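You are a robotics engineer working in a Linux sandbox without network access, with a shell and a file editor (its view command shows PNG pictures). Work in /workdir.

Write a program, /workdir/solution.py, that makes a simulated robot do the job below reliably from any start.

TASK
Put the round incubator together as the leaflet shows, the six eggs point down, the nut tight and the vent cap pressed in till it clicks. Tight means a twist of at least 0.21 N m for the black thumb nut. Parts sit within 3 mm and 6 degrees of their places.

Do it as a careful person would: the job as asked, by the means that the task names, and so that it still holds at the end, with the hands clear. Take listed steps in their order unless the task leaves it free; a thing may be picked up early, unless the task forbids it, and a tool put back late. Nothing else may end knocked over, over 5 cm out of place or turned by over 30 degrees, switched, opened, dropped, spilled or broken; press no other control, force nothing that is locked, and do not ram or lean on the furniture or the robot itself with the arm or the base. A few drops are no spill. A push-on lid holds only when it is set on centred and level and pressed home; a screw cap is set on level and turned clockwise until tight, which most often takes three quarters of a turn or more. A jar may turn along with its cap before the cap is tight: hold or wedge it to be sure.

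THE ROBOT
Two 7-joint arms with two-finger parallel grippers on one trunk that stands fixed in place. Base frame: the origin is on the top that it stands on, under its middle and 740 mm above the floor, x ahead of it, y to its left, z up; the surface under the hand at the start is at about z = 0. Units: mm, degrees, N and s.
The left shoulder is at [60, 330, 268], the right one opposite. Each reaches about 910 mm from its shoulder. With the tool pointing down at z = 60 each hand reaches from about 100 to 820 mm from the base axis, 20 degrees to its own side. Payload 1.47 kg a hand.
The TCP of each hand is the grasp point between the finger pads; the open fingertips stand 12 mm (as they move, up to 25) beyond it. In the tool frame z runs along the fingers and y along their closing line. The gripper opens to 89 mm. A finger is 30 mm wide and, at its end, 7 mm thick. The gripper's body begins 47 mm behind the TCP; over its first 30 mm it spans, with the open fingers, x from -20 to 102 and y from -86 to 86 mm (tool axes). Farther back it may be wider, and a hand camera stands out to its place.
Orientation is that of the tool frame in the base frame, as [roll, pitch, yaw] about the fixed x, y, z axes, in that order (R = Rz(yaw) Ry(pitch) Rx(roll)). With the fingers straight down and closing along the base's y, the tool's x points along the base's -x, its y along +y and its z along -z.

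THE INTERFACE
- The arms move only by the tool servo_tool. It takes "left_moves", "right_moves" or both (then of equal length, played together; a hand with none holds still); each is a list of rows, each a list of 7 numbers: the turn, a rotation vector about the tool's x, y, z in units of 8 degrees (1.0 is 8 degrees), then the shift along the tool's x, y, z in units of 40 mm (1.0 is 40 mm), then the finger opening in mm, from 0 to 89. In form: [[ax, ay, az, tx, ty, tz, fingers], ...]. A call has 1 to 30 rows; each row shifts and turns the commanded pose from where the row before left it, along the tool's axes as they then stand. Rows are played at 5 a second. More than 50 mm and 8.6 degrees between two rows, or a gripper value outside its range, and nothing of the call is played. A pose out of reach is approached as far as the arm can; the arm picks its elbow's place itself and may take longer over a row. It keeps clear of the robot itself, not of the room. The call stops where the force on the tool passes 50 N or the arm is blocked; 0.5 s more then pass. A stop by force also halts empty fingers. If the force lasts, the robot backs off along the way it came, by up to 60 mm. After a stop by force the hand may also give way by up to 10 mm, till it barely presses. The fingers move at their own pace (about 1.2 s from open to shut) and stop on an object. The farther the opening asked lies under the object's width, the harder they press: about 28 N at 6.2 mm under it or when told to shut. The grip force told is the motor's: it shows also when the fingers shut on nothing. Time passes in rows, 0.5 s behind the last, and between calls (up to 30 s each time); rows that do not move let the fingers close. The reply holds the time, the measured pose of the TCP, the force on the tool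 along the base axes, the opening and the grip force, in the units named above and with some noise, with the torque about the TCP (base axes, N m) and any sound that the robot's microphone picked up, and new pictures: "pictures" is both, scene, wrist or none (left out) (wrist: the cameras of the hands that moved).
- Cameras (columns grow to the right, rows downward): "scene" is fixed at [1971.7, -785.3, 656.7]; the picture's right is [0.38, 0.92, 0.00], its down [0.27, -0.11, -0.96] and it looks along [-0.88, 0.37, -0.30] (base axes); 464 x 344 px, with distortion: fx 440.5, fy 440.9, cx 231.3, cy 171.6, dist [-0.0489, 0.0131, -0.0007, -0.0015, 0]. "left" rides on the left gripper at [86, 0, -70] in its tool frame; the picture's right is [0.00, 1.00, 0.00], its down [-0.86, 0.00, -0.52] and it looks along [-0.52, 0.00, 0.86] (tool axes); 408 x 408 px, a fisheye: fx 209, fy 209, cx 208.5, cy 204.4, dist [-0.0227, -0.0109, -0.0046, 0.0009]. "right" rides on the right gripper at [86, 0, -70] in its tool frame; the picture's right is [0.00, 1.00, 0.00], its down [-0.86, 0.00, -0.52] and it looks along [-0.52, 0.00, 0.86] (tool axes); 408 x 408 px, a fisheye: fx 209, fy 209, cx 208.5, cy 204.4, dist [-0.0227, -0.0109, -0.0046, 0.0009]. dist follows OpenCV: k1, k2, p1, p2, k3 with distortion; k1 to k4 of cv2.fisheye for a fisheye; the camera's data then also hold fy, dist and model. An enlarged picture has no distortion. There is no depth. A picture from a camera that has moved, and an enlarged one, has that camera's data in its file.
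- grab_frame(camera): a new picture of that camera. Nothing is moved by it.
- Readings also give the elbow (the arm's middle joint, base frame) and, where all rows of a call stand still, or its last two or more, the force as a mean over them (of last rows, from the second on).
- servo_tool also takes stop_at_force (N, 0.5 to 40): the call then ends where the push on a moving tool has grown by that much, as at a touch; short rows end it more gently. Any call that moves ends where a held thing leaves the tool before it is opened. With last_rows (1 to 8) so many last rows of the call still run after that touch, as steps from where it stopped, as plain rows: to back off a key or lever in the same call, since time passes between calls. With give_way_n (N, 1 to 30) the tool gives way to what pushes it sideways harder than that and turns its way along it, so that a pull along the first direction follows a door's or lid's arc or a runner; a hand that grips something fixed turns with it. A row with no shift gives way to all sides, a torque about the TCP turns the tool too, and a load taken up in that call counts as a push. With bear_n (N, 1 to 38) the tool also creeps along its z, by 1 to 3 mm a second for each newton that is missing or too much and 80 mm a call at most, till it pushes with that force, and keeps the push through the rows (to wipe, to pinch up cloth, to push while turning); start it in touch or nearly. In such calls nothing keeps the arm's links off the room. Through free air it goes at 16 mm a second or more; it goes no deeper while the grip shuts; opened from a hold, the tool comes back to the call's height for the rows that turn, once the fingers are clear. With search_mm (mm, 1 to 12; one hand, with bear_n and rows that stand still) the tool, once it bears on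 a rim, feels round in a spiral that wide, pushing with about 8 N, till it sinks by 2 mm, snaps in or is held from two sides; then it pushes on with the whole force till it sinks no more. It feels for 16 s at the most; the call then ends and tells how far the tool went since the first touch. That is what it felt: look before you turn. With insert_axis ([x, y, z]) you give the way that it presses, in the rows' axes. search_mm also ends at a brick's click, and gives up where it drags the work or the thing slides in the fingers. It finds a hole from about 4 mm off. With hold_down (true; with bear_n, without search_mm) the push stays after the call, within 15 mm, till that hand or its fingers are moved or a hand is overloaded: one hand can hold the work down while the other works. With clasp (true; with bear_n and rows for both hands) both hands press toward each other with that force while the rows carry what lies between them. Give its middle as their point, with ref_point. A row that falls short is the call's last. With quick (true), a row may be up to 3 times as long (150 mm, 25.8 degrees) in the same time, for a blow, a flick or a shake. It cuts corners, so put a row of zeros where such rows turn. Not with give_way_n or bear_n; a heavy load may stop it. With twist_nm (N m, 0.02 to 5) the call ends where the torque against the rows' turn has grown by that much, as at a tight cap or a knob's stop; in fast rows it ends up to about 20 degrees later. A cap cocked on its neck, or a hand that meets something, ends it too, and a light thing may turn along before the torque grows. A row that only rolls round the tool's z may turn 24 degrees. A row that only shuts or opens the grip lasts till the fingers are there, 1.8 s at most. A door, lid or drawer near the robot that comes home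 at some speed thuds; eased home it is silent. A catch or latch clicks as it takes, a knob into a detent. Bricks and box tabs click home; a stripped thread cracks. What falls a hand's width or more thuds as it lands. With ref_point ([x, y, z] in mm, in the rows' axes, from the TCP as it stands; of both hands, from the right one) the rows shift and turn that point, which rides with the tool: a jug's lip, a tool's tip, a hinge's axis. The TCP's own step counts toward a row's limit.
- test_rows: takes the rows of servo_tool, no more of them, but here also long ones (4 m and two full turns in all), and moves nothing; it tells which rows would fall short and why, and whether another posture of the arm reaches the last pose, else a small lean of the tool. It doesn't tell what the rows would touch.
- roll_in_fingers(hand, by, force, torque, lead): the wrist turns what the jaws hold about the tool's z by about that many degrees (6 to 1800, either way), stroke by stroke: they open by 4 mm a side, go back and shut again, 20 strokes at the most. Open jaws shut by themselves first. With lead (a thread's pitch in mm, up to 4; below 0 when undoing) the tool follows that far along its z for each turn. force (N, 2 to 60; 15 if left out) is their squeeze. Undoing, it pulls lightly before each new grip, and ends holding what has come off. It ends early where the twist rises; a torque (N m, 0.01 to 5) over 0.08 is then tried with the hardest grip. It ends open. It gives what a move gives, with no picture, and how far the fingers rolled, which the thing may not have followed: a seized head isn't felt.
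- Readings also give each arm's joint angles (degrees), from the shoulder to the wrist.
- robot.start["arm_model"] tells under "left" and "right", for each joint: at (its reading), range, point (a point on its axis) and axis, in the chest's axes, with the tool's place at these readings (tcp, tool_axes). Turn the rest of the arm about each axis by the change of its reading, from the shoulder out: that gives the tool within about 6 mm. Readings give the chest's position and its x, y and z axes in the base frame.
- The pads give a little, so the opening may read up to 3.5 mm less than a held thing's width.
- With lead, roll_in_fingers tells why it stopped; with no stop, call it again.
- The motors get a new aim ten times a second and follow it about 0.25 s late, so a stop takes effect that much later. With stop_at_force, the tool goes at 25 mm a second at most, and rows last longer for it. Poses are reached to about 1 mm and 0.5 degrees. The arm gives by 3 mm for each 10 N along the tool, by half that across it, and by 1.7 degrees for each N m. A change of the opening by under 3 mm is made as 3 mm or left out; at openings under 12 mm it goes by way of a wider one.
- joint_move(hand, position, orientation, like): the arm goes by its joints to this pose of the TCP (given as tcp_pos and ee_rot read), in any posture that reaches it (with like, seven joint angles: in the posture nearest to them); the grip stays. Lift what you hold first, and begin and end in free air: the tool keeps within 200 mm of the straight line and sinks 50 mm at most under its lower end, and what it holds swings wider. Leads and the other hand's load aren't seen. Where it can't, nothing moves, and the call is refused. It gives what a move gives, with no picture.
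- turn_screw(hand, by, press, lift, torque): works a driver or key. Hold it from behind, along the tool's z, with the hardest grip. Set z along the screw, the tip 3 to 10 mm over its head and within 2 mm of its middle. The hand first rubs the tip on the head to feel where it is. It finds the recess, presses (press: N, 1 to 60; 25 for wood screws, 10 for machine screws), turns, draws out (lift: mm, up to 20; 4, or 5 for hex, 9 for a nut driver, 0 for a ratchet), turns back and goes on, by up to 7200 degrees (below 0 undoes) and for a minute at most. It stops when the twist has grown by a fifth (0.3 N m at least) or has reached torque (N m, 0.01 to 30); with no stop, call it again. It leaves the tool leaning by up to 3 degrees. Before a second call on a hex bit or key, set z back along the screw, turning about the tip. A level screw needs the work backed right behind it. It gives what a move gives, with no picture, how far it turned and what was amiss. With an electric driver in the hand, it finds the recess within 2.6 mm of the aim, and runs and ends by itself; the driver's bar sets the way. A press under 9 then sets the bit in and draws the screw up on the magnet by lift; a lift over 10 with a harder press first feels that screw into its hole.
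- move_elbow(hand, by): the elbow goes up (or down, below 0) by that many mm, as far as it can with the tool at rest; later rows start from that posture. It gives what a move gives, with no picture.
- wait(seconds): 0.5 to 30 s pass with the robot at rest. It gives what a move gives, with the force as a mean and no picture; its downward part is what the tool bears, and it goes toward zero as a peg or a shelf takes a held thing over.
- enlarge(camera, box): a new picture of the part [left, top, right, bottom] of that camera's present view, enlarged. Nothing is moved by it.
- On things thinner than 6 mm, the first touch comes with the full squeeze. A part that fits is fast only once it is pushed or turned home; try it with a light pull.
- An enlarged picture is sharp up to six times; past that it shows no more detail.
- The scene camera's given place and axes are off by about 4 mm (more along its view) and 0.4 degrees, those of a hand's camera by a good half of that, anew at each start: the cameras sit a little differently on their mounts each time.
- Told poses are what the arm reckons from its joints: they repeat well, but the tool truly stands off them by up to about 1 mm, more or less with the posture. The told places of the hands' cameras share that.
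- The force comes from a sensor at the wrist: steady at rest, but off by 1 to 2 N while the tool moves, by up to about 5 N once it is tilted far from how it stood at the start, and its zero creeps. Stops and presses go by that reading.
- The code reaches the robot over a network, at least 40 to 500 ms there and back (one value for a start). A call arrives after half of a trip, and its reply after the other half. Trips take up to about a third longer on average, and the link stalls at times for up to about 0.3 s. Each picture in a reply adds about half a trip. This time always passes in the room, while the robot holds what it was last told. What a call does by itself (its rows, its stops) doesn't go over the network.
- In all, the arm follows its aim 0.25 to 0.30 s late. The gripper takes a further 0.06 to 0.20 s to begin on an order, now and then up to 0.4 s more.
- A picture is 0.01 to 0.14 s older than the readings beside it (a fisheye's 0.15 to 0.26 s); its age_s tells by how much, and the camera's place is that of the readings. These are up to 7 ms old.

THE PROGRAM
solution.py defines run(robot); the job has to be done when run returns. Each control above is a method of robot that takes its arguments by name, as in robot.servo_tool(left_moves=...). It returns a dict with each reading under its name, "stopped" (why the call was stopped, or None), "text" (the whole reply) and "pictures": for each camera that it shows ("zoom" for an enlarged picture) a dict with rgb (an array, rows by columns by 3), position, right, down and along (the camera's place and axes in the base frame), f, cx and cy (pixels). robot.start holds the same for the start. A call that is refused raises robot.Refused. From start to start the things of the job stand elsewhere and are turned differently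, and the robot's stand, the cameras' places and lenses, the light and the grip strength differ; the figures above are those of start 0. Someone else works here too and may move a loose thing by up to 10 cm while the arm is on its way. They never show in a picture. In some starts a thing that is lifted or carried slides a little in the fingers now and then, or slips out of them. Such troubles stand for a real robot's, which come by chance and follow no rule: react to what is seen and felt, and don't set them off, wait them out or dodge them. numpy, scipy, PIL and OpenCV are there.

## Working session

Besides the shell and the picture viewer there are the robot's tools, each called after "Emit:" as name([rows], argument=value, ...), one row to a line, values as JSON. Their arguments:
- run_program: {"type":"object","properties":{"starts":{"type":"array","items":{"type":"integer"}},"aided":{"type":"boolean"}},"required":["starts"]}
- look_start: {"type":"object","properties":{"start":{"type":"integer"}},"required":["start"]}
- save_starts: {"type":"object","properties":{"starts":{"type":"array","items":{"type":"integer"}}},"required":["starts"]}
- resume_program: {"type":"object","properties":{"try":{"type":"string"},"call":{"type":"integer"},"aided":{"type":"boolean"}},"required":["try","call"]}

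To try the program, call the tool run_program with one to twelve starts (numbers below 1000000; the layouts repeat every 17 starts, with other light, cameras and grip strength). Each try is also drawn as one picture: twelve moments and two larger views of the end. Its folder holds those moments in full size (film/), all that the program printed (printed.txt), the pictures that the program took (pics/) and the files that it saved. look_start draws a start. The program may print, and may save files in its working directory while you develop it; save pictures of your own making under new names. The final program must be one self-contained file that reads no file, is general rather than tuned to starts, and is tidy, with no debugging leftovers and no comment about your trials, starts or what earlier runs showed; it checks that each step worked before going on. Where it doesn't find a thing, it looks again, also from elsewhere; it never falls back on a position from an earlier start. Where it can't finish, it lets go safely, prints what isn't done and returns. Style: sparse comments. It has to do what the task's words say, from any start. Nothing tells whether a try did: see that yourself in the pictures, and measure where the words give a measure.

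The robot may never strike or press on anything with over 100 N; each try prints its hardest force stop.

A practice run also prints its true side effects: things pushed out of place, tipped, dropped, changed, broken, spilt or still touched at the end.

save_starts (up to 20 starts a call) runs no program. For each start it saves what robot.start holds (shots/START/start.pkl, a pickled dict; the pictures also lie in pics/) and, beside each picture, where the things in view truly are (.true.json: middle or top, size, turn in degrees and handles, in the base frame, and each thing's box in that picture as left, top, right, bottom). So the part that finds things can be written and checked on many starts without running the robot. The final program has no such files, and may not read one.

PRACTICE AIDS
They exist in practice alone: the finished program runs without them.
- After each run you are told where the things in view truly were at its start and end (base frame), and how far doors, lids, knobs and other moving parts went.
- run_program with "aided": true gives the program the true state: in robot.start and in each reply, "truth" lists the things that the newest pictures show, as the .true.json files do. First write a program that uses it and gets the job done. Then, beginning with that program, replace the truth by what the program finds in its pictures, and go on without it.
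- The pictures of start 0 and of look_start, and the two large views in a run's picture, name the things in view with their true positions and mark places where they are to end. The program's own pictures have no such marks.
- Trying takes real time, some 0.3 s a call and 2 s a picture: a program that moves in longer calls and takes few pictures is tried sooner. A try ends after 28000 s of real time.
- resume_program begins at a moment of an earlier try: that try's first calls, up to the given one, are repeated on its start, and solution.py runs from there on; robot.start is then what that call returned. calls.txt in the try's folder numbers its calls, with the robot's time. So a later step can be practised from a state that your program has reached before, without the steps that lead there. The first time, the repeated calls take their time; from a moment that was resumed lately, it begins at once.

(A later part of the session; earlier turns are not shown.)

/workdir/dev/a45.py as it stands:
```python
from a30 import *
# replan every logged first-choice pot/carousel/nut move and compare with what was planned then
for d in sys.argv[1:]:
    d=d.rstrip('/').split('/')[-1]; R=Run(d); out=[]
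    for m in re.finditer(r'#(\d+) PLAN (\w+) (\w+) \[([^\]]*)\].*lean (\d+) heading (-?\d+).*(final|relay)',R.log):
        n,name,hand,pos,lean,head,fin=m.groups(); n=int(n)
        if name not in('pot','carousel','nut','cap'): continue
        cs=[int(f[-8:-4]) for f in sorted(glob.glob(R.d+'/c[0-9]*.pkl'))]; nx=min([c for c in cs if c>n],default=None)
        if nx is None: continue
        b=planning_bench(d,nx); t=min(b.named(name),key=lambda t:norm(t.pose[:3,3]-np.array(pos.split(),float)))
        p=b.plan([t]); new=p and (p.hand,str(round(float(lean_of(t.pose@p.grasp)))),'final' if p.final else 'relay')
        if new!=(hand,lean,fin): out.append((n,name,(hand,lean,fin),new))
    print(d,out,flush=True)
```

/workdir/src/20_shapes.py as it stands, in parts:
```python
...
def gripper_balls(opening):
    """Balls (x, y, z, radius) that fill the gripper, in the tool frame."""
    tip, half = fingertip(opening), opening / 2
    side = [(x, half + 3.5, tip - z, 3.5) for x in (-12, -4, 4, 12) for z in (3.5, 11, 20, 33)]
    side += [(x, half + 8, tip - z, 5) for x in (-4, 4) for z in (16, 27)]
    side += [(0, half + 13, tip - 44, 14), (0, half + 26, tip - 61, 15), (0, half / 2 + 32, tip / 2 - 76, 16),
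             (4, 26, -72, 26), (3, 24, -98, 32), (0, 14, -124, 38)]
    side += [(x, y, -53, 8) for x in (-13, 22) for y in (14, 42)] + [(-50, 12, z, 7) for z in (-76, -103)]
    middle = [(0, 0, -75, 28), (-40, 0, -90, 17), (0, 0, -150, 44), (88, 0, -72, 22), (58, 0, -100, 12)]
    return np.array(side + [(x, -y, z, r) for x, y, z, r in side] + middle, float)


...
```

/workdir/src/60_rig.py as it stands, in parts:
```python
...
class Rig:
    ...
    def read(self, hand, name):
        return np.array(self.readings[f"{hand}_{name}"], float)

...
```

```bash
cd /workdir; cp -r src src_bak12; sed -n 60,100p src/40_pictures.py; python - <<'E'
import re
p='src/20_shapes.py'; s=open(p).read()
s=s.replace("for y in (14, 42)] + [(-50","for y in (14, 28, 42)] + [(-50")
s=s.replace("""    middle = [(0, 0, -75, 28), (-40, 0, -90, 17), (0, 0, -150, 44), (88, 0, -72, 22), (58, 0, -100, 12)]
""","""    middle = [(-11, 0, -56, 11), (22, 0, -57, 13),
              (0, 0, -75, 28), (-40, 0, -90, 17), (0, 0, -150, 44), (88, 0, -72, 22), (58, 0, -100, 12)]
""")
open(p,'w').write(s)
E
diff src_bak12/20_shapes.py src/20_shapes.py; cat dev/a30.py | head -50; nproc
```

```text
            rows, columns = np.indices(green.shape)
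            self.clear[np.hypot(columns - data["cx"], rows - data["cy"]) > 218] = 0
        self.shares, self.slopes = {}, {}
        self.blockers = ()          # solids that may stand between the camera and what is looked for

    def hide(self, points, margin=0):
        """Marks the picture of a convex body as not to be used."""
        ahead = points[apply(inverse(self.told), points)[:, 2] > 5]
        if len(ahead) > 2:
            hull = cv2.convexHull(np.round(self.project(ahead)).astype(np.int32))
            cv2.fillConvexPoly(self.clear, hull, 0)
            cv2.polylines(self.clear, [hull], True, 0, 1 + 2 * int(margin * self.scale(ahead).mean()))

    def hide_balls(self, balls):
        for ball in balls[norm(balls[:, :3] - self.told[:3, 3]) > balls[:, 3] + 5]:
            self.hide(ball[:3] + ball[3] * SPHERE)

    def hide_gripper(self, tool, opening):
        tip, half = fingertip(opening), opening / 2
        for side in (-1, 1):
            for x, y, z in ((15, 7.5, (0, 22, 45)), (8, 13.5, (11, 25, 45))):
                self.hide(apply(tool, list(product((-x, x), (side * half, side * (half + y)), tip - np.array(z)))), 1.2)
        self.hide_balls(placed(gripper_balls(opening), tool)[gripper_balls(opening)[:, 3] > 6])
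        self.hide(apply(tool, list(product((0, 22), np.linspace(-42, 42, 7), (-47, -58, -70)))), 1)

    def hide_solids(self, solids):
        for x, y, _, radius, bottom, top, _ in solids:
            self.hide(np.vstack([polar(radius, np.arange(0, 360, 30), z) + (x, y, 0) for z in (bottom, top)]))

    def without(self, stand):
        """The same picture with the leaflet's stand hidden."""
        other = copy(self)
        other.clear = self.clear.copy()
        across = np.linspace(-STAND_HALF_WIDTH, STAND_HALF_WIDTH, 7)
        for end, sides in product(STAND[1:], zip(across, across[1:])) if stand else ():
            other.hide(apply(stand.pose, [(x, *yz) for x in sides for yz in np.linspace(STAND[0], end, 5)]), 3)
        return other

    def sample(self, image, pixels):
        rows = pixels.astype(np.float32).reshape((-1,) + pixels.shape[-2:])
        values = cv2.remap(image.astype(np.float32, copy=False), rows, None, cv2.INTER_LINEAR)
144,145c144,146
<     side += [(x, y, -53, 8) for x in (-13, 22) for y in (14, 42)] + [(-50, 12, z, 7) for z in (-76, -103)]
<     middle = [(0, 0, -75, 28), (-40, 0, -90, 17), (0, 0, -150, 44), (88, 0, -72, 22), (58, 0, -100, 12)]
---
>     side += [(x, y, -53, 8) for x in (-13, 22) for y in (14, 28, 42)] + [(-50, 12, z, 7) for z in (-76, -103)]
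>     middle = [(-11, 0, -56, 11), (22, 0, -57, 13),
>               (0, 0, -75, 28), (-40, 0, -90, 17), (0, 0, -150, 44), (88, 0, -72, 22), (58, 0, -100, 12)]
from a19 import *
class FakeRig:
    def __init__(s,st): s.arms={h:Arm(st['arm_model'][h],st) for h in HANDS}
def planning_bench(d,n):
    R=Run(d); b=bench_at(R,n); b.rig=FakeRig(pickle.load(open(R.d+'/start.pkl','rb'))); return b
if __name__=='__main__':
    b=planning_bench('063_start308',602); t=b.named('nut')[0]; print(t.pose[:3,3],t.stance)
    goals,ex=b.goals(t,'tip over'); tools=grips(t); arm=b.rig.arms['left']; ob=b.obstacles('left',t)
    cr=crowding(b.obstacles('left'),t.kind.opening,tools,backward)
    for lean in sorted(set(np.round(lean_of(tools)*np.sign(tools[:,2,0]+1e-9)))):
        idx=[i for i in range(len(tools)) if abs(lean_of(tools[i])*np.sign(tools[i,2,0]+1e-9)-lean)<1]
        ok=[i for i in idx if np.isfinite(cr[i]) and np.isfinite(strain(arm,tools[i:i+1])[0])]
        hg=[len(handy_goals(arm,ob,t,tools[i],goals,ex)) for i in ok]
        print(lean,len(idx),len(ok),hg)
        if ok:
            ends=goals@inverse(t.pose)@tools[ok[0]]; e=[x for x in ends if lean_of(x)<70 and abs(x[2,1])<.2]
            if e: print('   ends',len(e),lean_of(e[0]),e[0][2,0],ob.tool_room(gripper_balls(t.kind.release),np.array(e)).max())
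2
```

```bash
cd /workdir; sed -i 's/(22, 0, -57, 13),/(22, 0, -56, 11),/' src/20_shapes.py; sed -n 137,148p src/20_shapes.py; cd dev; time (ls -d ../runs/07[34]_* ../runs/062_start203 | timeout 500 xargs -P 2 -n 7 python a45.py)
```

```text
def gripper_balls(opening):
    """Balls (x, y, z, radius) that fill the gripper, in the tool frame."""
    tip, half = fingertip(opening), opening / 2
    side = [(x, half + 3.5, tip - z, 3.5) for x in (-12, -4, 4, 12) for z in (3.5, 11, 20, 33)]
    side += [(x, half + 8, tip - z, 5) for x in (-4, 4) for z in (16, 27)]
    side += [(0, half + 13, tip - 44, 14), (0, half + 26, tip - 61, 15), (0, half / 2 + 32, tip / 2 - 76, 16),
             (4, 26, -72, 26), (3, 24, -98, 32), (0, 14, -124, 38)]
    side += [(x, y, -53, 8) for x in (-13, 22) for y in (14, 28, 42)] + [(-50, 12, z, 7) for z in (-76, -103)]
    middle = [(-11, 0, -56, 11), (22, 0, -56, 11),
              (0, 0, -75, 28), (-40, 0, -90, 17), (0, 0, -150, 44), (88, 0, -72, 22), (58, 0, -100, 12)]
    return np.array(side + [(x, -y, z, r) for x, y, z, r in side] + middle, float)

074_start1015 []
074_start1016 []
074_start1017 []
074_start1018 []
062_start203 [(93, 'pot', ('left', '24', 'final'), ('left', '36', 'relay'))]
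073_start1009 []
074_start1019 []
073_start1010 []
074_start1021 []
073_start1011 []
073_start1012 []
073_start1013 []
073_start1014 []
real	3m47.278s
user	4m46.196s
sys	0m48.421s
```

```bash
cd /workdir; grep -n "PLAN\|CHECK\|not \|stopp" runs/074_start1019/printed.txt | sed -n 1,40p | cut -c1-220; sed -n 170,260p src/70_planning.py
```

```text
1:the pot did not go in


def thinned(obstacles, balls, path):
    """The path in steps that are as long as they can be without cutting its corners too closely."""
    kept = [path[0]]
    for here, following in zip(path[1:], path[2:]):
        shortcut = spaced([kept[-1], following], 4)
        if norm(following[:3, 3] - kept[-1][:3, 3]) >= STRIDE or obstacles.tool_room(balls, shortcut).min() < 3.5:
            kept.append(here)
    return kept + [path[-1]]


def way_over_rim(arm, obstacles, joints, base, egg, start, end):
    """The path into the base on which an egg is least likely to fall far, or None.

    It is best taken in between two cups: from the top of a cup it would tumble out over the rim.
    """
    held = inverse(start) @ egg.pose
    balls = np.vstack([gripper_balls(egg.kind.width), carried_balls(egg, inverse(held), 0)])
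    over = pose(end[:3, :3], -end[:3, :3] @ apply(held, egg.kind.middle))
    gates = [[shift(*place) @ over for place in apply(base, polar((135, 85), angle))] for angle in range(0, 360, 60)]
    ways = []
    for gate in [*gates, []]:
        path = skimming(obstacles, balls, [start, *gate, end])
        x, y, z = apply(inverse(base) @ path @ held, [egg.kind.middle])[:, 0].T
        fall = z - egg.kind.middle[2] - np.where(np.hypot(x, y) < (97 if gate else 83), 40, 0)
        ways.append((ramp(fall, 40, 55).sum() + len(path) / 15, list(path)))
    for _, path in sorted(ways, key=lambda way: way[0]):
        if passable(arm, obstacles, joints, path[::2]) is not None:
            return thinned(obstacles, balls, path)
    return None


def way_in(arm, obstacles, tool, opening):
    """How the arm gets down to a grip: its posture there and its entry; or None."""
    for swivel in (0, -25, 25, -50, 50):
        joints = arm.posture(tool, swivel)
        hover = backward(tool, BACK_OFF)
        posture = None if joints is None else passable(arm, obstacles, joints, [tool, *spaced([tool, hover], 40)])
        entry = None if posture is None else way_up(arm, obstacles, posture, hover, opening)
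        if entry:
            return joints, entry
    return None


def handy_goals(arm, obstacles, thing, tool, goals, extras):
    """The few best goals for a thing that is held with the tool at this pose."""
    ends = goals @ inverse(thing.pose) @ tool
    costs = extras + strain(arm, ends) + np.abs(wrapped(bearing(ends[:, :3, 1].T) - bearing(tool[:, 1]))) / 60
    costs[(lean_of(ends) > 70) | (np.abs(ends[:, 2, 1] - tool[2, 1]) > 0.2 + abs(tool[2, 1]))] = np.inf
    order = [i for i in np.argsort(costs)[:160] if np.isfinite(costs[i])]
    costs = costs[order] + crowding(obstacles, thing.kind.release, ends[order], upward) if order else []
    return [goals[order[i]] for i in np.argsort(costs)[:4] if np.isfinite(costs[i])]


def way_to(arm, obstacles, thing, tool, joints, goals):
    """The path to the first of the goals to which a held thing can be carried, and that goal; or None."""
    grasp = inverse(thing.pose) @ tool
    for goal in goals:
        there = arm.solve(goal @ grasp, joints, steps=40)
        if there is None or obstacles.arm_room(arm, [there]) < 6:
            continue
        path = way_across(arm, obstacles, joints, tool, goal @ grasp, gripper_balls(thing.kind.width),
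                          carried_balls(thing, grasp, thing.kind.sag), thing.kind.lead + 20)
        if path:
            return path, goal
    return None


def plan_move(bench, thing, goals, extras, most_lean, final):
    """The handiest way to take a thing to one of the goals, each of which has an extra cost; or None."""
    tools, choices = grips(thing), []
    upright = lean_of(inverse(thing.pose) @ tools)
    for hand, arm in bench.rig.arms.items():
        costs = strain(arm, tools) + lean_of(tools) / 3 + (tools[:, 2, 0] < -0.1) * lean_of(tools) / 6
        costs += min(strain(arm, goals @ pointing_down(0)[None] @ shift(z=-30)))
        costs += max(0, 340 - norm(thing.middle[:2] - arm.shoulder[:2] * (1, -1))) / 6 + max(
            0, 160 - thing.middle[0]) / 6 * (thing.middle[1] * arm.shoulder[1] < 0)
        costs[upright > most_lean] = np.inf
        costs += aversion(thing, hand, tools) + 200 * np.abs(tools[:, :3, 1] @ thing.pose[:3, 2])
        usable = np.flatnonzero(np.isfinite(costs))
        if len(usable):
            costs[usable] += crowding(bench.obstacles(hand), thing.opening, tools[usable], backward)
            costs[usable] += final * upright[usable] / 3
        choices += [(costs[i], hand, i) for i in usable if np.isfinite(costs[i])]

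    for _, hand, index in sorted(choices)[:70]:
        arm, obstacles, tool = bench.rig.arms[hand], bench.obstacles(hand, thing), tools[index]
        handy = handy_goals(arm, obstacles, thing, tool, goals, extras)
        approach = handy and way_in(arm, obstacles, tool, thing.opening)
        way = approach and way_to(arm, obstacles, thing, tool, approach[0], handy)
```

```bash
cd /workdir; cat src/90_job.py
```

```text
# ---------------------------------------------------------------- the job

OUTLOOKS = ((20, 310, 0), (62, 295, 0), (50, 400, 0), (35, 520, 15), (26, 640, 35), PARKED)
SEATED = 4.5        # a part that stops higher than this over its seat is not in
PECKS = [*polar(0.8, range(0, 360, 60)), *polar(1.6, range(0, 360, 30))]
NUT_HOME = 76       # the nut's height when it is run down
NUT_LEAD = 1.0
TIGHT = 0.29        # N m, with a margin for the noise in the readings


class Job:
    def __init__(self, robot):
        self.rig = Rig(robot)
        self.bench = Bench(self.rig)
        self.parked = set()
        self.load = None            # the working hand and the thing that it holds
        self.held = None            # that thing's pose in the tool frame
        self.missed = {}            # things that were not found in their places, and by which hand
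        self.side_views = {}        # of things that have fallen over and were not touched since
        self.unchecked = set()      # mounted parts that were seen from one side only, or may have been knocked
        self.base_seen = False      # whether the base was looked for since the last part went on
        self.searches = 0           # how often since then no part was found that could be taken
        self.stand_home = None      # where the leaflet's stand belongs, once it has been lifted aside

    # Getting about with empty hands

    def rise(self, hand):
        rig, tool, obstacles = self.rig, self.rig.tool(hand), self.bench.obstacles(hand)
        if tool[2, 3] < 100:
            rig.move(hand, max((upward(tool, 60), backward(tool, 60)),
                               key=lambda end: obstacles.tool_room(gripper_balls(rig.opening[hand]), end)))
        for enough in (HIGH - 15, HIGH - 60, HIGH - 160):
            tool = rig.tool(hand)
            if tool[2, 3] > enough:
                return
            way = self.bench.things and way_up(rig.arms[hand], obstacles, rig.joints(hand), tool, rig.opening[hand])
            with suppress(Trouble):
                return rig.go(hand, way[0] if way else upward(tool, HIGH - tool[2, 3]), within=12)
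            rig.call("move_elbow", hand=hand, by=120)
        raise Trouble(f"the {hand} hand does not get up")

    def park(self, hand):
        if hand not in self.parked:
            self.rise(hand)
            target = outlook(self.rig.arms[hand], *PARKED)
            self.rig.swing(hand, target, self.rig.arms[hand].posture(target))
            self.parked.add(hand)

    def arrive(self, hand, entry, joints):
        self.park(HANDS[hand == "left"])
        self.rise(hand)
        self.parked.discard(hand)
        self.rig.swing(hand, entry, joints)

    def approach(self, hand, hover, entry, opening, onward=()):
        """Goes to a pose over the table, straight if it is near and else by the entry, if it can go onward."""
        rig, arm, obstacles = self.rig, self.rig.arms[hand], self.bench.obstacles(hand)
        path, planned = spaced([rig.tool(hand), hover], 12), arm.follow(entry[1], spaced([entry[0], hover], 30))
        near = hand not in self.parked and len(path) <= 16
        straight = near and planned and obstacles.tool_room(gripper_balls(opening), path).min() > 8
        posture = passable(arm, obstacles, rig.joints(hand), path) if straight else None
        if posture is None or np.abs(posture - planned[-1]).max() > 30:
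            self.arrive(hand, *entry)
        if not rig.can_follow(hand, [hover, *onward]):
            raise Trouble(f"the {hand} arm cannot go the planned way")
        rig.opening[hand] = opening
        rig.go(hand, hover)
        postures = arm.follow(rig.joints(hand), spaced([hover, *onward[:1]], 25))
        if postures and obstacles.arm_room(arm, postures) < 0:
            raise Trouble(f"the {hand} arm would not stay clear on its way down")

    def make_room(self):
        for hand in HANDS:
            self.rise(hand)
        for hand in ("right", "left", "right"):
            with suppress(Trouble):
                self.park(hand)
        if len(self.parked) < 2:
            raise Trouble("the arms could not be parked")

    # Looking

    def survey(self):
        pictures = []
        for hand, view in product(HANDS, OUTLOOKS):
            target = outlook(self.rig.arms[hand], *view)
            self.arrive(hand, target, self.rig.arms[hand].posture(target))
            self.rig.grip(hand, 89)
            pictures.append(self.rig.frame(hand))
        return pictures

    def look_around(self, hand, thing):
        """Whole and enlarged views of a thing, from as many as three sides."""
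        rig, arm, obstacles = self.rig, self.rig.arms[hand], self.bench.obstacles(hand)
        ahead, pictures = bearing(thing.pose[:3, 3] - arm.shoulder), []
        for side in (-105, 0, 105):
            for lean, height in product((0, 12, 24, 36), (140, 180, 230)):
                hover = (shift(*thing.middle) @ turn(*polar(lean, ahead - 90)) @ pointing_down(ahead + side)
                         @ shift(-20, 0, -height))
                handy = obstacles.tool_room(gripper_balls(89), hover) > 15 and strain(arm, hover[None])[0] < 25
                approach = handy and way_in(arm, obstacles, backward(hover, -BACK_OFF), 89)
                if approach:
                    with suppress(Trouble):
                        self.approach(hand, hover, approach[1], 89)
                        pictures += [rig.frame(hand), rig.zoom(hand, thing.middle, min(thing.kind.radius + 30, 85))]
                    break
        for picture in pictures:
            picture.blockers = self.bench.blockers(thing)
        return pictures

    def views_of(self, hand, thing):
        """Views of a thing from two sides at least, by this hand or else by the other; or none."""
        for looker in (hand, HANDS[hand == "left"]):
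            if len(pictures := self.look_around(looker, thing)) >= 4:
                return pictures
        return []

    def calibrate(self, hand):
        """Finds how the camera sits on the hand, from views of the base or else of the carousel."""
        for thing in self.bench.named("base") + self.bench.named("carousel"):
            pictures, eye, loose = self.look_around(hand, thing), self.rig.eyes[hand], freedoms(4, 4, yaw=3)
            if len(pictures) < 4:
                continue
            eye.mount, rough, results = np.zeros(6), copy(thing), []
            fit(rough, pictures, loose, (10, 7, 5), thing.kind.colour)
            for depth in (0, -5, 5):
                eye.mount, trial = depth * np.array([-0.52, 0, 0.86, 0, 0, 0]), copy(rough)
                met = fit(trial, pictures, loose, (6, 5, 4, 3, 2.5, 2, 1.5, 1, 0.7, 0.7), calibrate=True)
                results.append((met, trial.pose, eye.mount))
            met, thing.pose, eye.mount = max(results, key=lambda result: result[0])
            if met < 0.55:
                eye.mount = np.zeros(6)
                raise Trouble(f"the {thing.name} is not where it was seen")
            return

    def get_bearings(self):
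        self.make_room()
        pictures = self.survey()
        self.bench.take_stock(pictures)
        if not self.bench.named("base"):
            raise Trouble("the base was not found")
        for hand in HANDS[::-1]:
            self.calibrate(hand)
        self.bench.base.seat = np.eye(4)
        self.bench.follow(self.bench.base)
        self.bench.refine(pictures)
        return True

    def close_up(self, hand, thing, centre=None):
        """An enlarged view of a thing, or of its part around a centre."""
        radius = thing.kind.radius + 26
        picture = self.rig.zoom(hand, *((thing.middle, radius) if centre is None else (centre, min(radius, 80))))
        picture.blockers = self.bench.blockers(thing)
        return picture

    def locate(self, hand, thing, pictures):
        """Finds out from close views how and where exactly a loose thing lies."""
        trial = copy(thing)
        if self.bench.examine(trial, pictures) < 0.5:
            self.bench.mistakes.append(copy(thing))
            raise Missing(hand, thing)
        thing.pose = trial.pose

    def measure(self, hand, thing, centre=None, lean=0):
        """The exact pose of a thing that should be within a few millimetres of its place, at its known height."""
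        picture, yaw = self.close_up(hand, thing, centre), bool(thing.kind.turns)
        freedom = freedoms(2, 2, 0.8, lean, lean, yaw, pivot=thing.middle - thing.pose[:3, 3])
        trials = [copy(thing), copy(thing)]
        search(trials[1], [picture], 8, 1, (-6, -3, 0, 3, 6) if thing.name == "carousel" else (0,))
        met, trial = max(((fit(trial, [picture], freedom), trial) for trial in trials), key=lambda pair: pair[0])
        if met < 0.5:
            raise Missing(hand, thing)
        return upward(trial.pose, thing.middle[2] - trial.middle[2])

    def find_again(self, hand, thing):
        """Looks for a thing that is not where it was: around the hand, on the base, and all over the table."""
        rig, bench = self.rig, self.bench
        rig.call("wait", seconds=2)
        self.rise(hand)
        rig.grip(hand, 89)
        if thing.seat is not None:
            if not (bench.find_base([rig.frame(hand)]) or bench.find_base(self.survey())):
                raise Trouble("the base was not found again")
            if not bench.mounted("carousel") and (pictures := self.look_around(hand, bench.base)):
                match(bench.base, pictures, turned=True)
                bench.follow(bench.base)
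            self.base_seen = True
            return
        if thing.name == "egg" and bench.counts["egg"] > COUNTS["egg"] - rig.crashes:
            bench.counts["egg"] -= 1
            bench.things.remove(thing)
            raise Trouble("an egg has broken")
        self.unchecked.update(bench.mounted("egg"))
        last = thing.middle
        leads = [lambda: bench.glimpse(thing, rig.frame(hand)), lambda: self.inspect(hand, thing, bench.base)]
        leads = [] if bench.in_well(thing) else leads[::-1 if bench.on_base(thing) else 1]
        if not any(lead() and (thing.seat is not None or self.inspect(hand, thing, thing)) for lead in leads):
            bench.take_stock(self.survey())
        elif norm(thing.middle - last) > 5:
            thing.refused = []

    def inspect(self, hand, thing, place):
        """Looks from several sides for a thing on the base or at its own place; gives whether it may be there."""
        if not (pictures := self.views_of(hand, place)):
            return place is thing
        self.side_views[thing] = pictures[1::2] * (place is thing)
        return self.bench.find_near(thing, pictures, place.middle, 45 if place is thing else 125 + thing.kind.extent)

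    def draw_back(self):
        """Shifts the held thing out of the camera's view of what is under it; gives whether there is room for that."""
        (hand, thing), rig = self.load, self.rig
        obstacles, tool = self.bench.obstacles(hand, thing), rig.tool(hand)
        path = spaced([tool, shift(*polar(-40, heading_of(tool))) @ tool], 15)
        balls = np.vstack([gripper_balls(thing.kind.width), carried_balls(thing, inverse(self.held), 0)])
        if (obstacles.tool_room(balls, path).min() < 8
                or passable(rig.arms[hand], obstacles, rig.joints(hand), path) is None):
            return False
        rig.go(hand, path[-1])
        thing.pose = rig.tool(hand) @ self.held
        return True

    def check_guide(self, hand, thing, goal):
        """Measures anew where the base stands, by the part that takes the thing."""
        centre = goal[:3, 3] + polar(thing.kind.radius, heading_of(self.rig.tool(hand)), 10)
        (guide,) = self.bench.mounted(GUIDES[thing.name])
        for again in (False, True):
            if not again or thing.name == "carousel" and self.draw_back():
                with suppress(Missing):
                    guide.pose = self.measure(hand, guide, centre)
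                    return self.bench.follow(guide)
        if not self.base_seen:
            self.bench.find_base([self.rig.frame(hand)])
            raise Missing(hand, self.bench.base)

    def check_hold(self):
        """Measures how the thing sits between the fingers."""
        hand, thing = self.load
        tool = self.rig.tool(hand)
        thing.pose = tool @ self.held
        picture = self.close_up(hand, thing)
        yaw, pivot = 2 * bool(thing.kind.turns), thing.middle - thing.pose[:3, 3]
        best = copy(thing)
        met = fit(best, [picture], freedoms(1, 1, 0.6, 0, 0.5, yaw, tool, pivot))
        best.pose = upward(best.pose, thing.middle[2] - best.middle[2])
        sweeps = [(15, 1.5, range(-16, 17, 8), tool @ turn(x=90), colour) for colour in (thing.kind.colour, None)]
        for sweep in [*sweeps, (4, 0.8)] * (met < 0.75):
            slid = copy(thing)
            search(slid, [picture], *sweep)
            slid_met = fit(slid, [picture], freedoms(3, 1, 3, 0, 6, yaw, tool, pivot), (3, 2.5, 2, 1.5, 1, 0.7, 0.7))
            if slid_met > max(met + min(0.06 + norm(slid.middle - best.middle) / 40, 0.3), 0.55):
                best, met = slid, slid_met
        if met < 0.35:
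            raise Trouble(f"the {thing.name} does not sit in the fingers as it should")
        thing.pose, self.held = best.pose, inverse(tool) @ best.pose

    # Handling

    def take(self, plan):
        """Grips the plan's thing; gives False where it does not lie as the plan assumed."""
        rig, thing, hand, kind = self.rig, plan.thing, plan.hand, plan.thing.kind
        grip = thing.pose @ plan.grasp
        thing.refused.append((hand, grip))
        onward = [grip, *plan.path, plan.goal @ plan.grasp]
        self.approach(hand, backward(grip, BACK_OFF), plan.entry, thing.opening, onward)
        earlier = self.side_views.pop(thing, [])
        views = [view for view in earlier if view.eye is rig.eyes[hand]] + [self.close_up(hand, thing)]
        self.locate(hand, thing, views)
        doubtful = tilt_of(thing.pose) > DOUBTFUL and len(views) == 1
        if doubtful:
            views += self.look_around(hand, thing)[1::2]
            self.locate(hand, thing, views)
            self.bench.book(thing)
        if doubtful or differ(grip, thing.pose @ plan.grasp, 5, 8):
            thing.refused.pop()
            if doubtful or len(views) > 1:
                self.side_views[thing] = views[:4] + [view for view in earlier if view.eye is not rig.eyes[hand]]
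            return False
        grip = thing.pose @ plan.grasp
        rig.go(hand, backward(grip, BACK_OFF - 25))
        rig.move(hand, grip, stride=5, stop_at_force=5)
        thing.pose = self.measure(hand, thing)
        if differ(rig.tool(hand), thing.pose @ plan.grasp, 3.5, 10):
            raise Trouble(f"the fingers did not get around the {thing.name}")
        self.load, self.held, thing.seat = (hand, thing), inverse(rig.tool(hand)) @ thing.pose, None
        self.held[1, 3] -= apply(self.held, kind.middle)[1]
< truncated lines 288-350 >
...ED if plan.final else 7):
                break
            path.insert(0, upward(rig.tool(hand), path[0][2, 3] - rig.tool(hand)[2, 3]))
        else:
            raise Trouble(f"the {thing.name} did not go in")
        self.let_go()
        thing.pose, thing.refused = shift(*(thing.pose - goal)[:2, 3]) @ goal, []
        rig.go(hand, upward(rig.tool(hand), BACK_OFF))
        if not plan.final:
            thing.pose = thing.kind.resting(thing.pose, *thing.middle[:2])
        else:
            found = self.measure(hand, thing, lean=5)
            if norm(apply(found, thing.kind.middle) - thing.middle) > 4 or tilt_of(found) > 15:
                raise Missing(hand, thing)
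            if tilt_of(found) > DOUBTFUL:
                thing.pose = found
            else:
                thing.seat, self.base_seen, self.searches = seat, False, 0
                self.unchecked.add(thing)

    def carry_out(self, plan):
        if self.take(plan):
            self.deliver(plan)

    @contextmanager
    def braced(self):
        """Reports what goes wrong inside, and notes what has to be looked for."""
        try:
            yield
        except Trouble as trouble:
            print(trouble)
            if isinstance(trouble, Missing):
                self.missed[trouble.thing] = trouble.hand

    def unload(self):
        """Sets down what is still held; by feel, and an egg on the spot, if it is not clear how it sits."""
        (hand, thing), rig = self.load, self.rig
        thing.pose = rig.tool(hand) @ self.held
        if rig.gripping(hand):
            with self.braced():
                plan = self.bench.plan_onward(hand, thing, AIMS[1:])
                try:
                    self.check_hold()
                except Trouble:
                    if thing.name != "egg":
                        rig.go(hand, *upward(np.array(plan.path), thing.kind.extent - 20), stop_at_force=8)
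                else:
                    self.deliver(plan)
        if self.load:
            if rig.gripping(hand):
                rig.move(hand, upward(rig.tool(hand), -rig.tool(hand)[2, 3]), stride=5, stop_at_force=8)
            thing.pose, self.missed[thing] = rig.tool(hand) @ self.held, hand
            self.let_go()

    def recover(self):
        if self.load:
            self.unload()
        while self.missed:
            thing, hand = self.missed.popitem()
            if thing in self.bench.things:
                self.find_again(hand, thing)

    def push(self, plan):
        """Pushes a thing clear of what it lies against."""
        rig, thing, hand = self.rig, plan.thing, plan.hand
        start = thing.pose @ plan.grasp
        self.approach(hand, backward(start, BACK_OFF), plan.entry, 0, [start, *plan.path])
        self.missed[thing] = hand
        if not rig.move(hand, start, stride=5, stop_at_force=4)["stopped"]:
            rig.move(hand, plan.path[-1], stride=5, stop_at_force=6)
            thing.pose = plan.goal
        rig.move(hand, backward(rig.tool(hand), BACK_OFF))

    def take_over(self, hand, dome):
        """Grips the knob of the dome that the other hand holds out."""
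        rig, kind = self.rig, dome.kind
        ready, grip = handing_over(rig.arms[hand], (0, 0, fingertip(kind.width) - 18))
        self.parked.discard(hand)
        rig.opening[hand] = 89
        rig.go(hand, ready, backward(grip, BACK_OFF))
        rig.move(hand, grip, stride=5, stop_at_force=3)
        if differ(rig.tool(hand), grip, 6, 5) or abs(rig.grip(hand, kind.width - kind.squeeze) - kind.width) > 4:
            rig.grip(hand, 89)
            rig.go(hand, backward(grip, BACK_OFF), ready)
            raise Trouble("the fingers did not close on the dome's knob")
        self.bench.things.append(dome)
        self.load, self.held = (hand, dome), inverse(rig.tool(hand)) @ dome.pose
        self.held[1, 3] -= apply(self.held, kind.middle)[1]

    def turn_over(self, plan):
        """Passes the overturned dome from hand to hand, so that it hangs the right way up."""
        rig, dome, hand, other = self.rig, plan.thing, plan.hand, HANDS[plan.hand == "left"]
        grip, slowly = dome.pose @ plan.grasp, {"stride": 20, "twirl": 5}
        dome.refused.append((hand, grip))
        self.approach(hand, backward(grip, BACK_OFF), plan.entry, dome.kind.opening, [grip, *plan.path])
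        self.bench.things.remove(dome)
        self.locate(hand, dome, [self.close_up(hand, dome)])
        grip = dome.pose @ plan.grasp
        if not rig.move(hand, grip, stride=5, stop_at_force=3)["stopped"] and 1 < rig.grip(hand, 0) < 9:
            with self.braced():
                rig.go(hand, *plan.path, **slowly)
                self.take_over(other, Thing("dome", plan.goal @ shift(z=95) @ turn(x=180)))
            if not self.load:
                rig.move(hand, upward(grip, rig.tool(hand)[2, 3] - grip[2, 3]), **slowly)
                rig.move(hand, grip, stride=5, stop_at_force=3)
        rig.grip(hand, dome.kind.opening)
        rig.go(hand, backward(rig.tool(hand), BACK_OFF))
        if self.load:
            rig.go(hand, handing_over(rig.arms[hand])[0])
            self.park(hand)
            rig.go(other, handing_over(rig.arms[other])[0], **slowly)

    def move_stand(self, home=None):
        """Lifts the leaflet's stand home, or else aside."""
        rig, stand = self.rig, self.bench.stand
        plan = plan_stand_move(self.bench, self.bench.stand_places(home))
        if not plan:
            raise Trouble("no way to move the leaflet's stand was found")
        hand, grip, end = plan.hand, stand.pose @ plan.grasp, plan.goal @ plan.grasp
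        self.approach(hand, backward(grip, BACK_OFF), plan.entry, STAND_OPENING, [grip, *plan.path, end])
        if self.stand_home is None:
            self.stand_home = levelled(stand.pose)
        if not rig.move(hand, grip, stride=5, stop_at_force=3)["stopped"] and 0.5 < rig.grip(hand, 0) < 8:
            with self.braced():
                rig.go(hand, *plan.path, stride=8, twirl=2)
            rig.move(hand, upward(rig.tool(hand), -40), stride=3, stop_at_force=3)
        rig.grip(hand, STAND_OPENING)
        stand.pose = rig.tool(hand) @ inverse(plan.grasp)
        rig.move(hand, backward(rig.tool(hand), BACK_OFF))
        self.bench.take_stock(self.survey())

    # The steps

    def free_parts(self):
        """Lifts the leaflet's stand aside if it rests on something; gives whether that is not needed."""
        if not self.bench.stand or not 2.8 < tilt_of(self.bench.stand.pose) < 20:
            return True
        self.move_stand()
        return False

    def restore_stand(self):
        if not self.bench.stand:
            self.bench.take_stock(self.survey())
        elif differ(self.bench.stand.pose, self.stand_home, 35, 15):
            self.move_stand(self.stand_home)
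        else:
            return True
        return False

    def mount(self, name):
        """Makes one move towards having all parts of a kind in their places; gives whether they are."""
        bench = self.bench
        loose = [thing for thing in bench.named(name) if thing.seat is None]
        toppled = [thing for thing in loose if thing.stance != "upright" and not thing.propped]
        strays = [thing for thing in loose if bench.on_base(thing)]
        overturned = bench.named(f"overturned {name}")
        if plan := bench.plan(strays or loose) or bench.plan_clearing(strays):
            self.carry_out(plan)
        elif plan := toppled and plan_push(bench, toppled[0]):
            self.push(plan)
        elif plan := overturned and plan_holding_out(bench, overturned[0]):
            self.turn_over(plan)
        elif len(bench.mounted(name)) < bench.counts[name]:
            self.searches += 1
            bench.take_stock(self.survey())
            fallen = Thing(name, bench.base.pose)
            if len(bench.named(name)) < bench.counts[name] and self.inspect(HANDS[0], fallen, bench.base):
                bench.things.append(fallen)
            elif self.searches == 2 and bench.stand and tilt_of(bench.stand.pose) < 20:
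                self.move_stand()
        return len(bench.mounted(name)) == bench.counts[name]

    def check_eggs(self):
        """Looks at the eggs from several sides, as one view does not show every lean."""
        bench, hand = self.bench, min(HANDS, key=lambda hand: hand in self.parked)
        (carousel,) = bench.mounted("carousel")
        pictures = self.views_of(hand, carousel)[1::2]
        if pictures and match(copy(carousel), pictures) > 0.5:
            for egg in self.unchecked & set(bench.mounted("egg")):
                seen = copy(egg)
                for picture in pictures:
                    picture.blockers = bench.blockers(egg)
                if match_propped(seen, pictures) < 0.5:
                    egg.seat, self.missed[egg] = None, hand
                elif tilt_of(seen.pose) > ASKEW:
                    egg.seat, egg.pose = None, seen.pose
        elif pictures and not self.base_seen:
            raise Missing(hand, bench.base)
        self.unchecked.clear()

    def mount_eggs(self):
        if self.mount("egg") and self.unchecked:
            self.check_eggs()
        return len(self.bench.mounted("egg")) == self.bench.counts["egg"]

    def mount_dome(self):
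        """A dome that has fallen is taken off the base, and the eggs are checked again before it goes on."""
        bench = self.bench
        for dome in set(bench.named("dome")) - set(bench.mounted("dome")):
            if plan := self.unchecked and bench.on_base(dome) and bench.plan([dome], AIMS[1:]):
                self.carry_out(plan)
            if plan or not self.mount_eggs():
                return False
        return self.mount("dome")

    def hover_over(self, thing, height, opening):
        """Brings the handier hand upright over a mounted thing; gives it and its pose at a height on that thing."""
        choices = []
        for (hand, arm), side in product(self.rig.arms.items(), (-30, 0, -60, 30, -90, 60)):
            heading = bearing(thing.pose[:3, 3] - arm.shoulder) + side
            tool = shift(*apply(thing.pose, (0, 0, height))) @ pointing_down(heading)
            choices.append((strain(arm, tool[None])[0] + 2 * (hand in self.parked), hand, tool))
        for _, hand, tool in sorted(choices, key=lambda choice: choice[0]):
            approach = way_in(self.rig.arms[hand], self.bench.obstacles(hand), tool, opening)
            if approach:
                self.approach(hand, upward(tool, 45), approach[1], opening, [tool])
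                thing.pose = self.measure(hand, thing)
                return hand, shift(*apply(thing.pose, (0, 0, height))) @ pose(tool[:3, :3])
        raise Trouble(f"no hand can get over the {thing.name}")

    def twist_firmly(self, hand):
        """Turns what is between the fingers on, bearing down so that the base stays; gives the largest twist."""
        rig = self.rig
        rest, torques = rig.read(hand, "wrist_force"), [rig.read(hand, "ft_torque")[2]]
        rig.grip(hand, 0)
        for down, angle in [(2, 0)] * 2 + [(0, 0)] * 2 + [(0, 3)] * 21:
            rig.creep(hand, np.r_[0.12 * (rig.read(hand, "wrist_force") - rest)[:2], -down], angle)
            torques.append(rig.read(hand, "ft_torque")[2])
            twist = np.convolve(torques, (0.5, 0.5), "valid").max() - np.mean(torques[:5])
            if twist > TIGHT + 0.06:
                break
        return twist

    def tighten(self, name):
        rig, (nut,) = self.rig, self.bench.mounted(name)
        height, opening = NUT_HOME + 5 - nut.seat[2, 3] + fingertip(nut.kind.width), nut.kind.width + 12
        hand, grip = self.hover_over(nut, height, opening)
        self.missed[nut] = hand
        if rig.move(hand, grip, stride=5, stop_at_force=5)["stopped"]:
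            raise Trouble("the fingers did not get around the nut")
        for _ in range(10):
            reply = rig.call("roll_in_fingers", hand=hand, by=360, force=20, torque=0.1, lead=NUT_LEAD)
            nut.seat = shift(z=max(nut.seat[2, 3] - NUT_LEAD * reply.get("fingers rolled", 0) / 360, NUT_HOME + 2))
            rig.go(hand, shift(*grip[:3, 3]) @ pointing_down(heading_of(rig.tool(hand)) + 40), within=1.5)
            if reply["stopped"]:
                break
        tight = self.twist_firmly(hand) > TIGHT and nut.seat[2, 3] < NUT_HOME + 3
        rig.grip(hand, opening)
        rig.go(hand, upward(rig.tool(hand), BACK_OFF))
        if tight:
            nut.seat = shift(z=NUT_HOME)
        return tight

    def press_home(self, name):
        rig, (cap,) = self.rig, self.bench.mounted(name)
        hand, top = self.hover_over(cap, 26 + fingertip(0), 0)
        rig.go(hand, upward(top, 12), within=0.6)
        rest = rig.read(hand, "wrist_force")
        rig.move(hand, upward(top, -5), stride=3, stop_at_force=4)
        heard = None
        for _ in range(14):
            force = rig.read(hand, "wrist_force") - rest
            if heard or force[2] > 44:
                break
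            heard = rig.creep(hand, np.r_[0.12 * force[:2], -2.5]).get("heard")
        rig.move(hand, upward(rig.tool(hand), 80))
        if not heard:
            raise Trouble("the cap did not click")
        return True

    def persist(self, tries, action, *arguments):
        """Repeats an action until it is done, and recovers from what goes wrong on the way."""
        for _ in range(tries):
            with self.braced():
                self.recover()
                if action(*arguments):
                    return True
            if self.searches > 3:
                break
        return False

    def assemble(self):
        """Takes the leaflet's steps in order; gives those that are not done."""
        steps = [("find the base", 3, self.get_bearings),
                 ("free the parts under the leaflet's stand", 4, self.free_parts),
                 ("put the pots in", 30, self.mount, "pot"),
                 ("put the carousel on", 15, self.mount, "carousel"),
                 ("put the nut on", 20, self.mount, "nut"),
                 ("tighten the nut", 6, self.tighten, "nut"),
                 ("put the eggs in", 50, self.mount_eggs),
                 ("put the dome on", 25, self.mount_dome),
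                 ("put the cap in", 20, self.mount, "cap"),
                 ("press the cap home", 3, self.press_home, "cap")]
        while steps and self.persist(*steps[0][1:]):
            steps.pop(0)
        self.searches = 0
        if self.rig.crashes:
            steps.append(("replace the broken egg",))
        if self.stand_home is not None and not self.persist(4, self.restore_stand):
            steps.append(("put the leaflet's stand back",))
        return [step[0] for step in steps]


def run(robot):
    job = Job(robot)
    undone = job.assemble()
    with job.braced():
        if job.load:
            job.unload()
        job.make_room()
    print("Not done: " + "; ".join(undone) if undone else "The incubator is put together.")
```

```bash
cd /workdir; sed -n 286,352p src/90_job.py; ls runs/074_start1019 | head -20; cat dev/lg.sh; dev/lg.sh 074_start1019 140 200 | cut -c1-220 | head -70
```

```text
        self.load, self.held, thing.seat = (hand, thing), inverse(rig.tool(hand)) @ thing.pose, None
        self.held[1, 3] -= apply(self.held, kind.middle)[1]
        if abs(rig.grip(hand, kind.width - kind.squeeze) - kind.width + 0.5) > 3 or not rig.gripping(hand):
            self.let_go()
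            raise Trouble(f"the fingers did not close on the {thing.name}")
        return True

    def height_over(self, goal):
        """How far the held thing is above its goal."""
        hand, thing = self.load
        if not self.rig.gripping(hand):
            raise Trouble(f"the {thing.name} slipped out")
        thing.pose = self.rig.tool(hand) @ self.held
        return thing.pose[2, 3] - goal[2, 3]

    def lower(self, goal, lead):
        """Sets the held thing down at the goal; where it meets the rim of its guide, it tries places close around."""
        (hand, thing), rig = self.load, self.rig
        target, gently = goal @ inverse(self.held), {"stop_at_force": 3 if thing.name == "egg" else 4.5}
        rig.go(hand, upward(target, rig.tool(hand)[2, 3] - target[2, 3]), within=1.5)
        if not rig.move(hand, upward(target, lead + 4), stride=5, **gently)["stopped"]:
            rig.go(hand, upward(target, lead + 4), within=0.5)
            rig.move(hand, upward(target, -4), stride=3, **gently)
        for aside in PECKS:
            height = self.height_over(goal)
            if thing.name == "egg" or not SEATED < height < lead + 3:
                break
            aim = shift(*aside) @ target
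            rig.move(hand, upward(rig.tool(hand), 3), upward(aim, height + 3), upward(aim, -4), stride=2.2, **gently)

    def let_go(self):
        hand, thing = self.load
        self.rig.grip(hand, thing.kind.release)
        self.load = None

    def come_to_rim(self, path):
        """Carries an egg along the low part of its path into the base; gives the safest way on from there."""
        (hand, egg), rig = self.load, self.rig
        low = np.flatnonzero(apply(np.array(path) @ self.held, [egg.kind.middle])[:, 0, 2] < 70)
        if len(low):
            rig.go(hand, *path[:low[-1] + 1], stride=STRIDE)
            self.check_hold()
            path = path[low[-1]:]
        return way_over_rim(rig.arms[hand], self.bench.obstacles(hand, egg), rig.joints(hand), self.bench.base.pose,
                            egg, rig.tool(hand), path[-1]) or path

    def deliver(self, plan):
        rig, bench, thing, hand = self.rig, self.bench, plan.thing, plan.hand
        path = plan.path
        for _ in range(5):
            seat = inverse(bench.base.pose) @ plan.goal
            if thing.name == "egg" and plan.final and not bench.on_base(thing):
                path = self.come_to_rim(path)
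            rig.go(hand, *path, stride=STRIDE)
            self.check_hold()
            if plan.final:
                self.check_guide(hand, thing, plan.goal)
            goal = bench.base.pose @ seat if plan.final else plan.goal
            if differ(plan.goal @ plan.grasp, goal @ inverse(self.held), 6, 6):
                plan = bench.plan_onward(hand, thing, AIMS if plan.final else AIMS[1:])
                path = plan.path
                continue
            plan.goal, path = goal, [rig.tool(hand)]
            self.lower(goal, thing.kind.lead if plan.final else 1)
            if self.height_over(goal) < (SEATED if plan.final else 7):
                break
            path.insert(0, upward(rig.tool(hand), path[0][2, 3] - rig.tool(hand)[2, 3]))
c0077.pkl
c0080.pkl
c0083.pkl
c0084.pkl
c0093.pkl
c0096.pkl
c0099.pkl
c0102.pkl
c0113.pkl
c0116.pkl
c0119.pkl
c0120.pkl
c0129.pkl
c0135.pkl
c0138.pkl
c0141.pkl
c0152.pkl
c0155.pkl
c0159.pkl
c0160.pkl
#!/bin/bash
# usage: lg.sh run from to  -> condensed log
awk -v a=${2:-0} -v b=${3:-99999} '{n=substr($2,2)+0} n>=a && n<=b' /workdir/runs/$1/log.txt | grep -v "touch heard: None" | sed -E 's/^ *[0-9.]+ //; s/stock \[.*/stock/; s/refined \[.*/refined/; s/  +/ /g; s/yaw [-0-9.]+ ?//g; s/; the commanded pose.*//' | cut -c1-${W:-170}
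#140 truth water pot [201.0, 240.0, 40.0] tilt 1 
#141 hold [0.8] [ 0.29 -1.02 -0.21 0. 0.86 0. ] width 41.6
#143 truth water pot [199.0, 240.0, 18.0] tilt 0 
#147 truth water pot [199.0, 239.0, 13.0] tilt 0 
#147 lower [-0.09 -0.44 0.06] [0.7 0. 0.1]
#149 PLAN pot left [199.9 239.6 0. ] tilt 0.0 lean 24 heading -30 -> [ 298.4 -225.8 13.5] tilt 0.0 final
#152 examine 1 pot 0.97 [200.5 239. 0. ] tilt 0.0 moved [ 0.59 -0.53 0. ]
#155 measure pot [0.96 0.96] [200.5 239.3 0. ] tilt 0.0 moved [0.02 0.22 0. ]
#156 take True 41.2 16.4
#157 truth water pot [214.0, -180.0, 93.0] tilt 0 
#158 truth water pot [298.0, -228.0, 69.0] tilt 1 
#159 hold [0.98] [ 0.21 0.23 -0.09 -0. -0.16 -0. ] width 41.2
#160 measure base [0.43 0.78] [ 337.5 -186.2 -0. ] tilt 0.0 moved [ 2.43 2.75 -0. ]
#161 truth water pot [299.0, -224.0, 70.0] tilt 0 
#163 truth water pot [299.0, -225.0, 38.0] tilt 0 
#167 truth water pot [299.0, -225.0, 34.0] tilt 0 
#168 lower [ 0.82 -0. 11.91] [-0.4 0.9 1.5]
#170 hold [0.99] [ 0.19 0.18 -0.09 -0. 0.07 -0. ] width 41.2
#171 measure base [0.75 0.75] [ 337.6 -186.3 -0. ] tilt 0.0 moved [ 0.13 -0.04 -0. ]
#178 truth water pot [301.0, -223.0, 38.0] tilt 0 
#178 lower [ 2.34 1.07 11.69] [0.3 1.6 0.6]
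#180 hold [0.97] [-0.27 0. 0.12 -0. 0.01 -0. ] width 41.2
#181 measure base [0.73 0.73] [ 337.6 -186. -0. ] tilt 0.0 moved [-0.03 0.26 -0. ]
#189 lower [ 2.26 2.12 12. ] [0.2 1.7 0.4]
#191 hold [0.97] [ 0. 0.28 -0. -0. -0.06 -0. ] width 41.2
#192 measure base [0.75 0.75] [ 337.8 -185.9 -0. ] tilt 0.0 moved [ 0.23 0.1 -0. ]
#200 lower [ 1.25 1.99 12.4 ] [-0.1 2.2 0.9]
```

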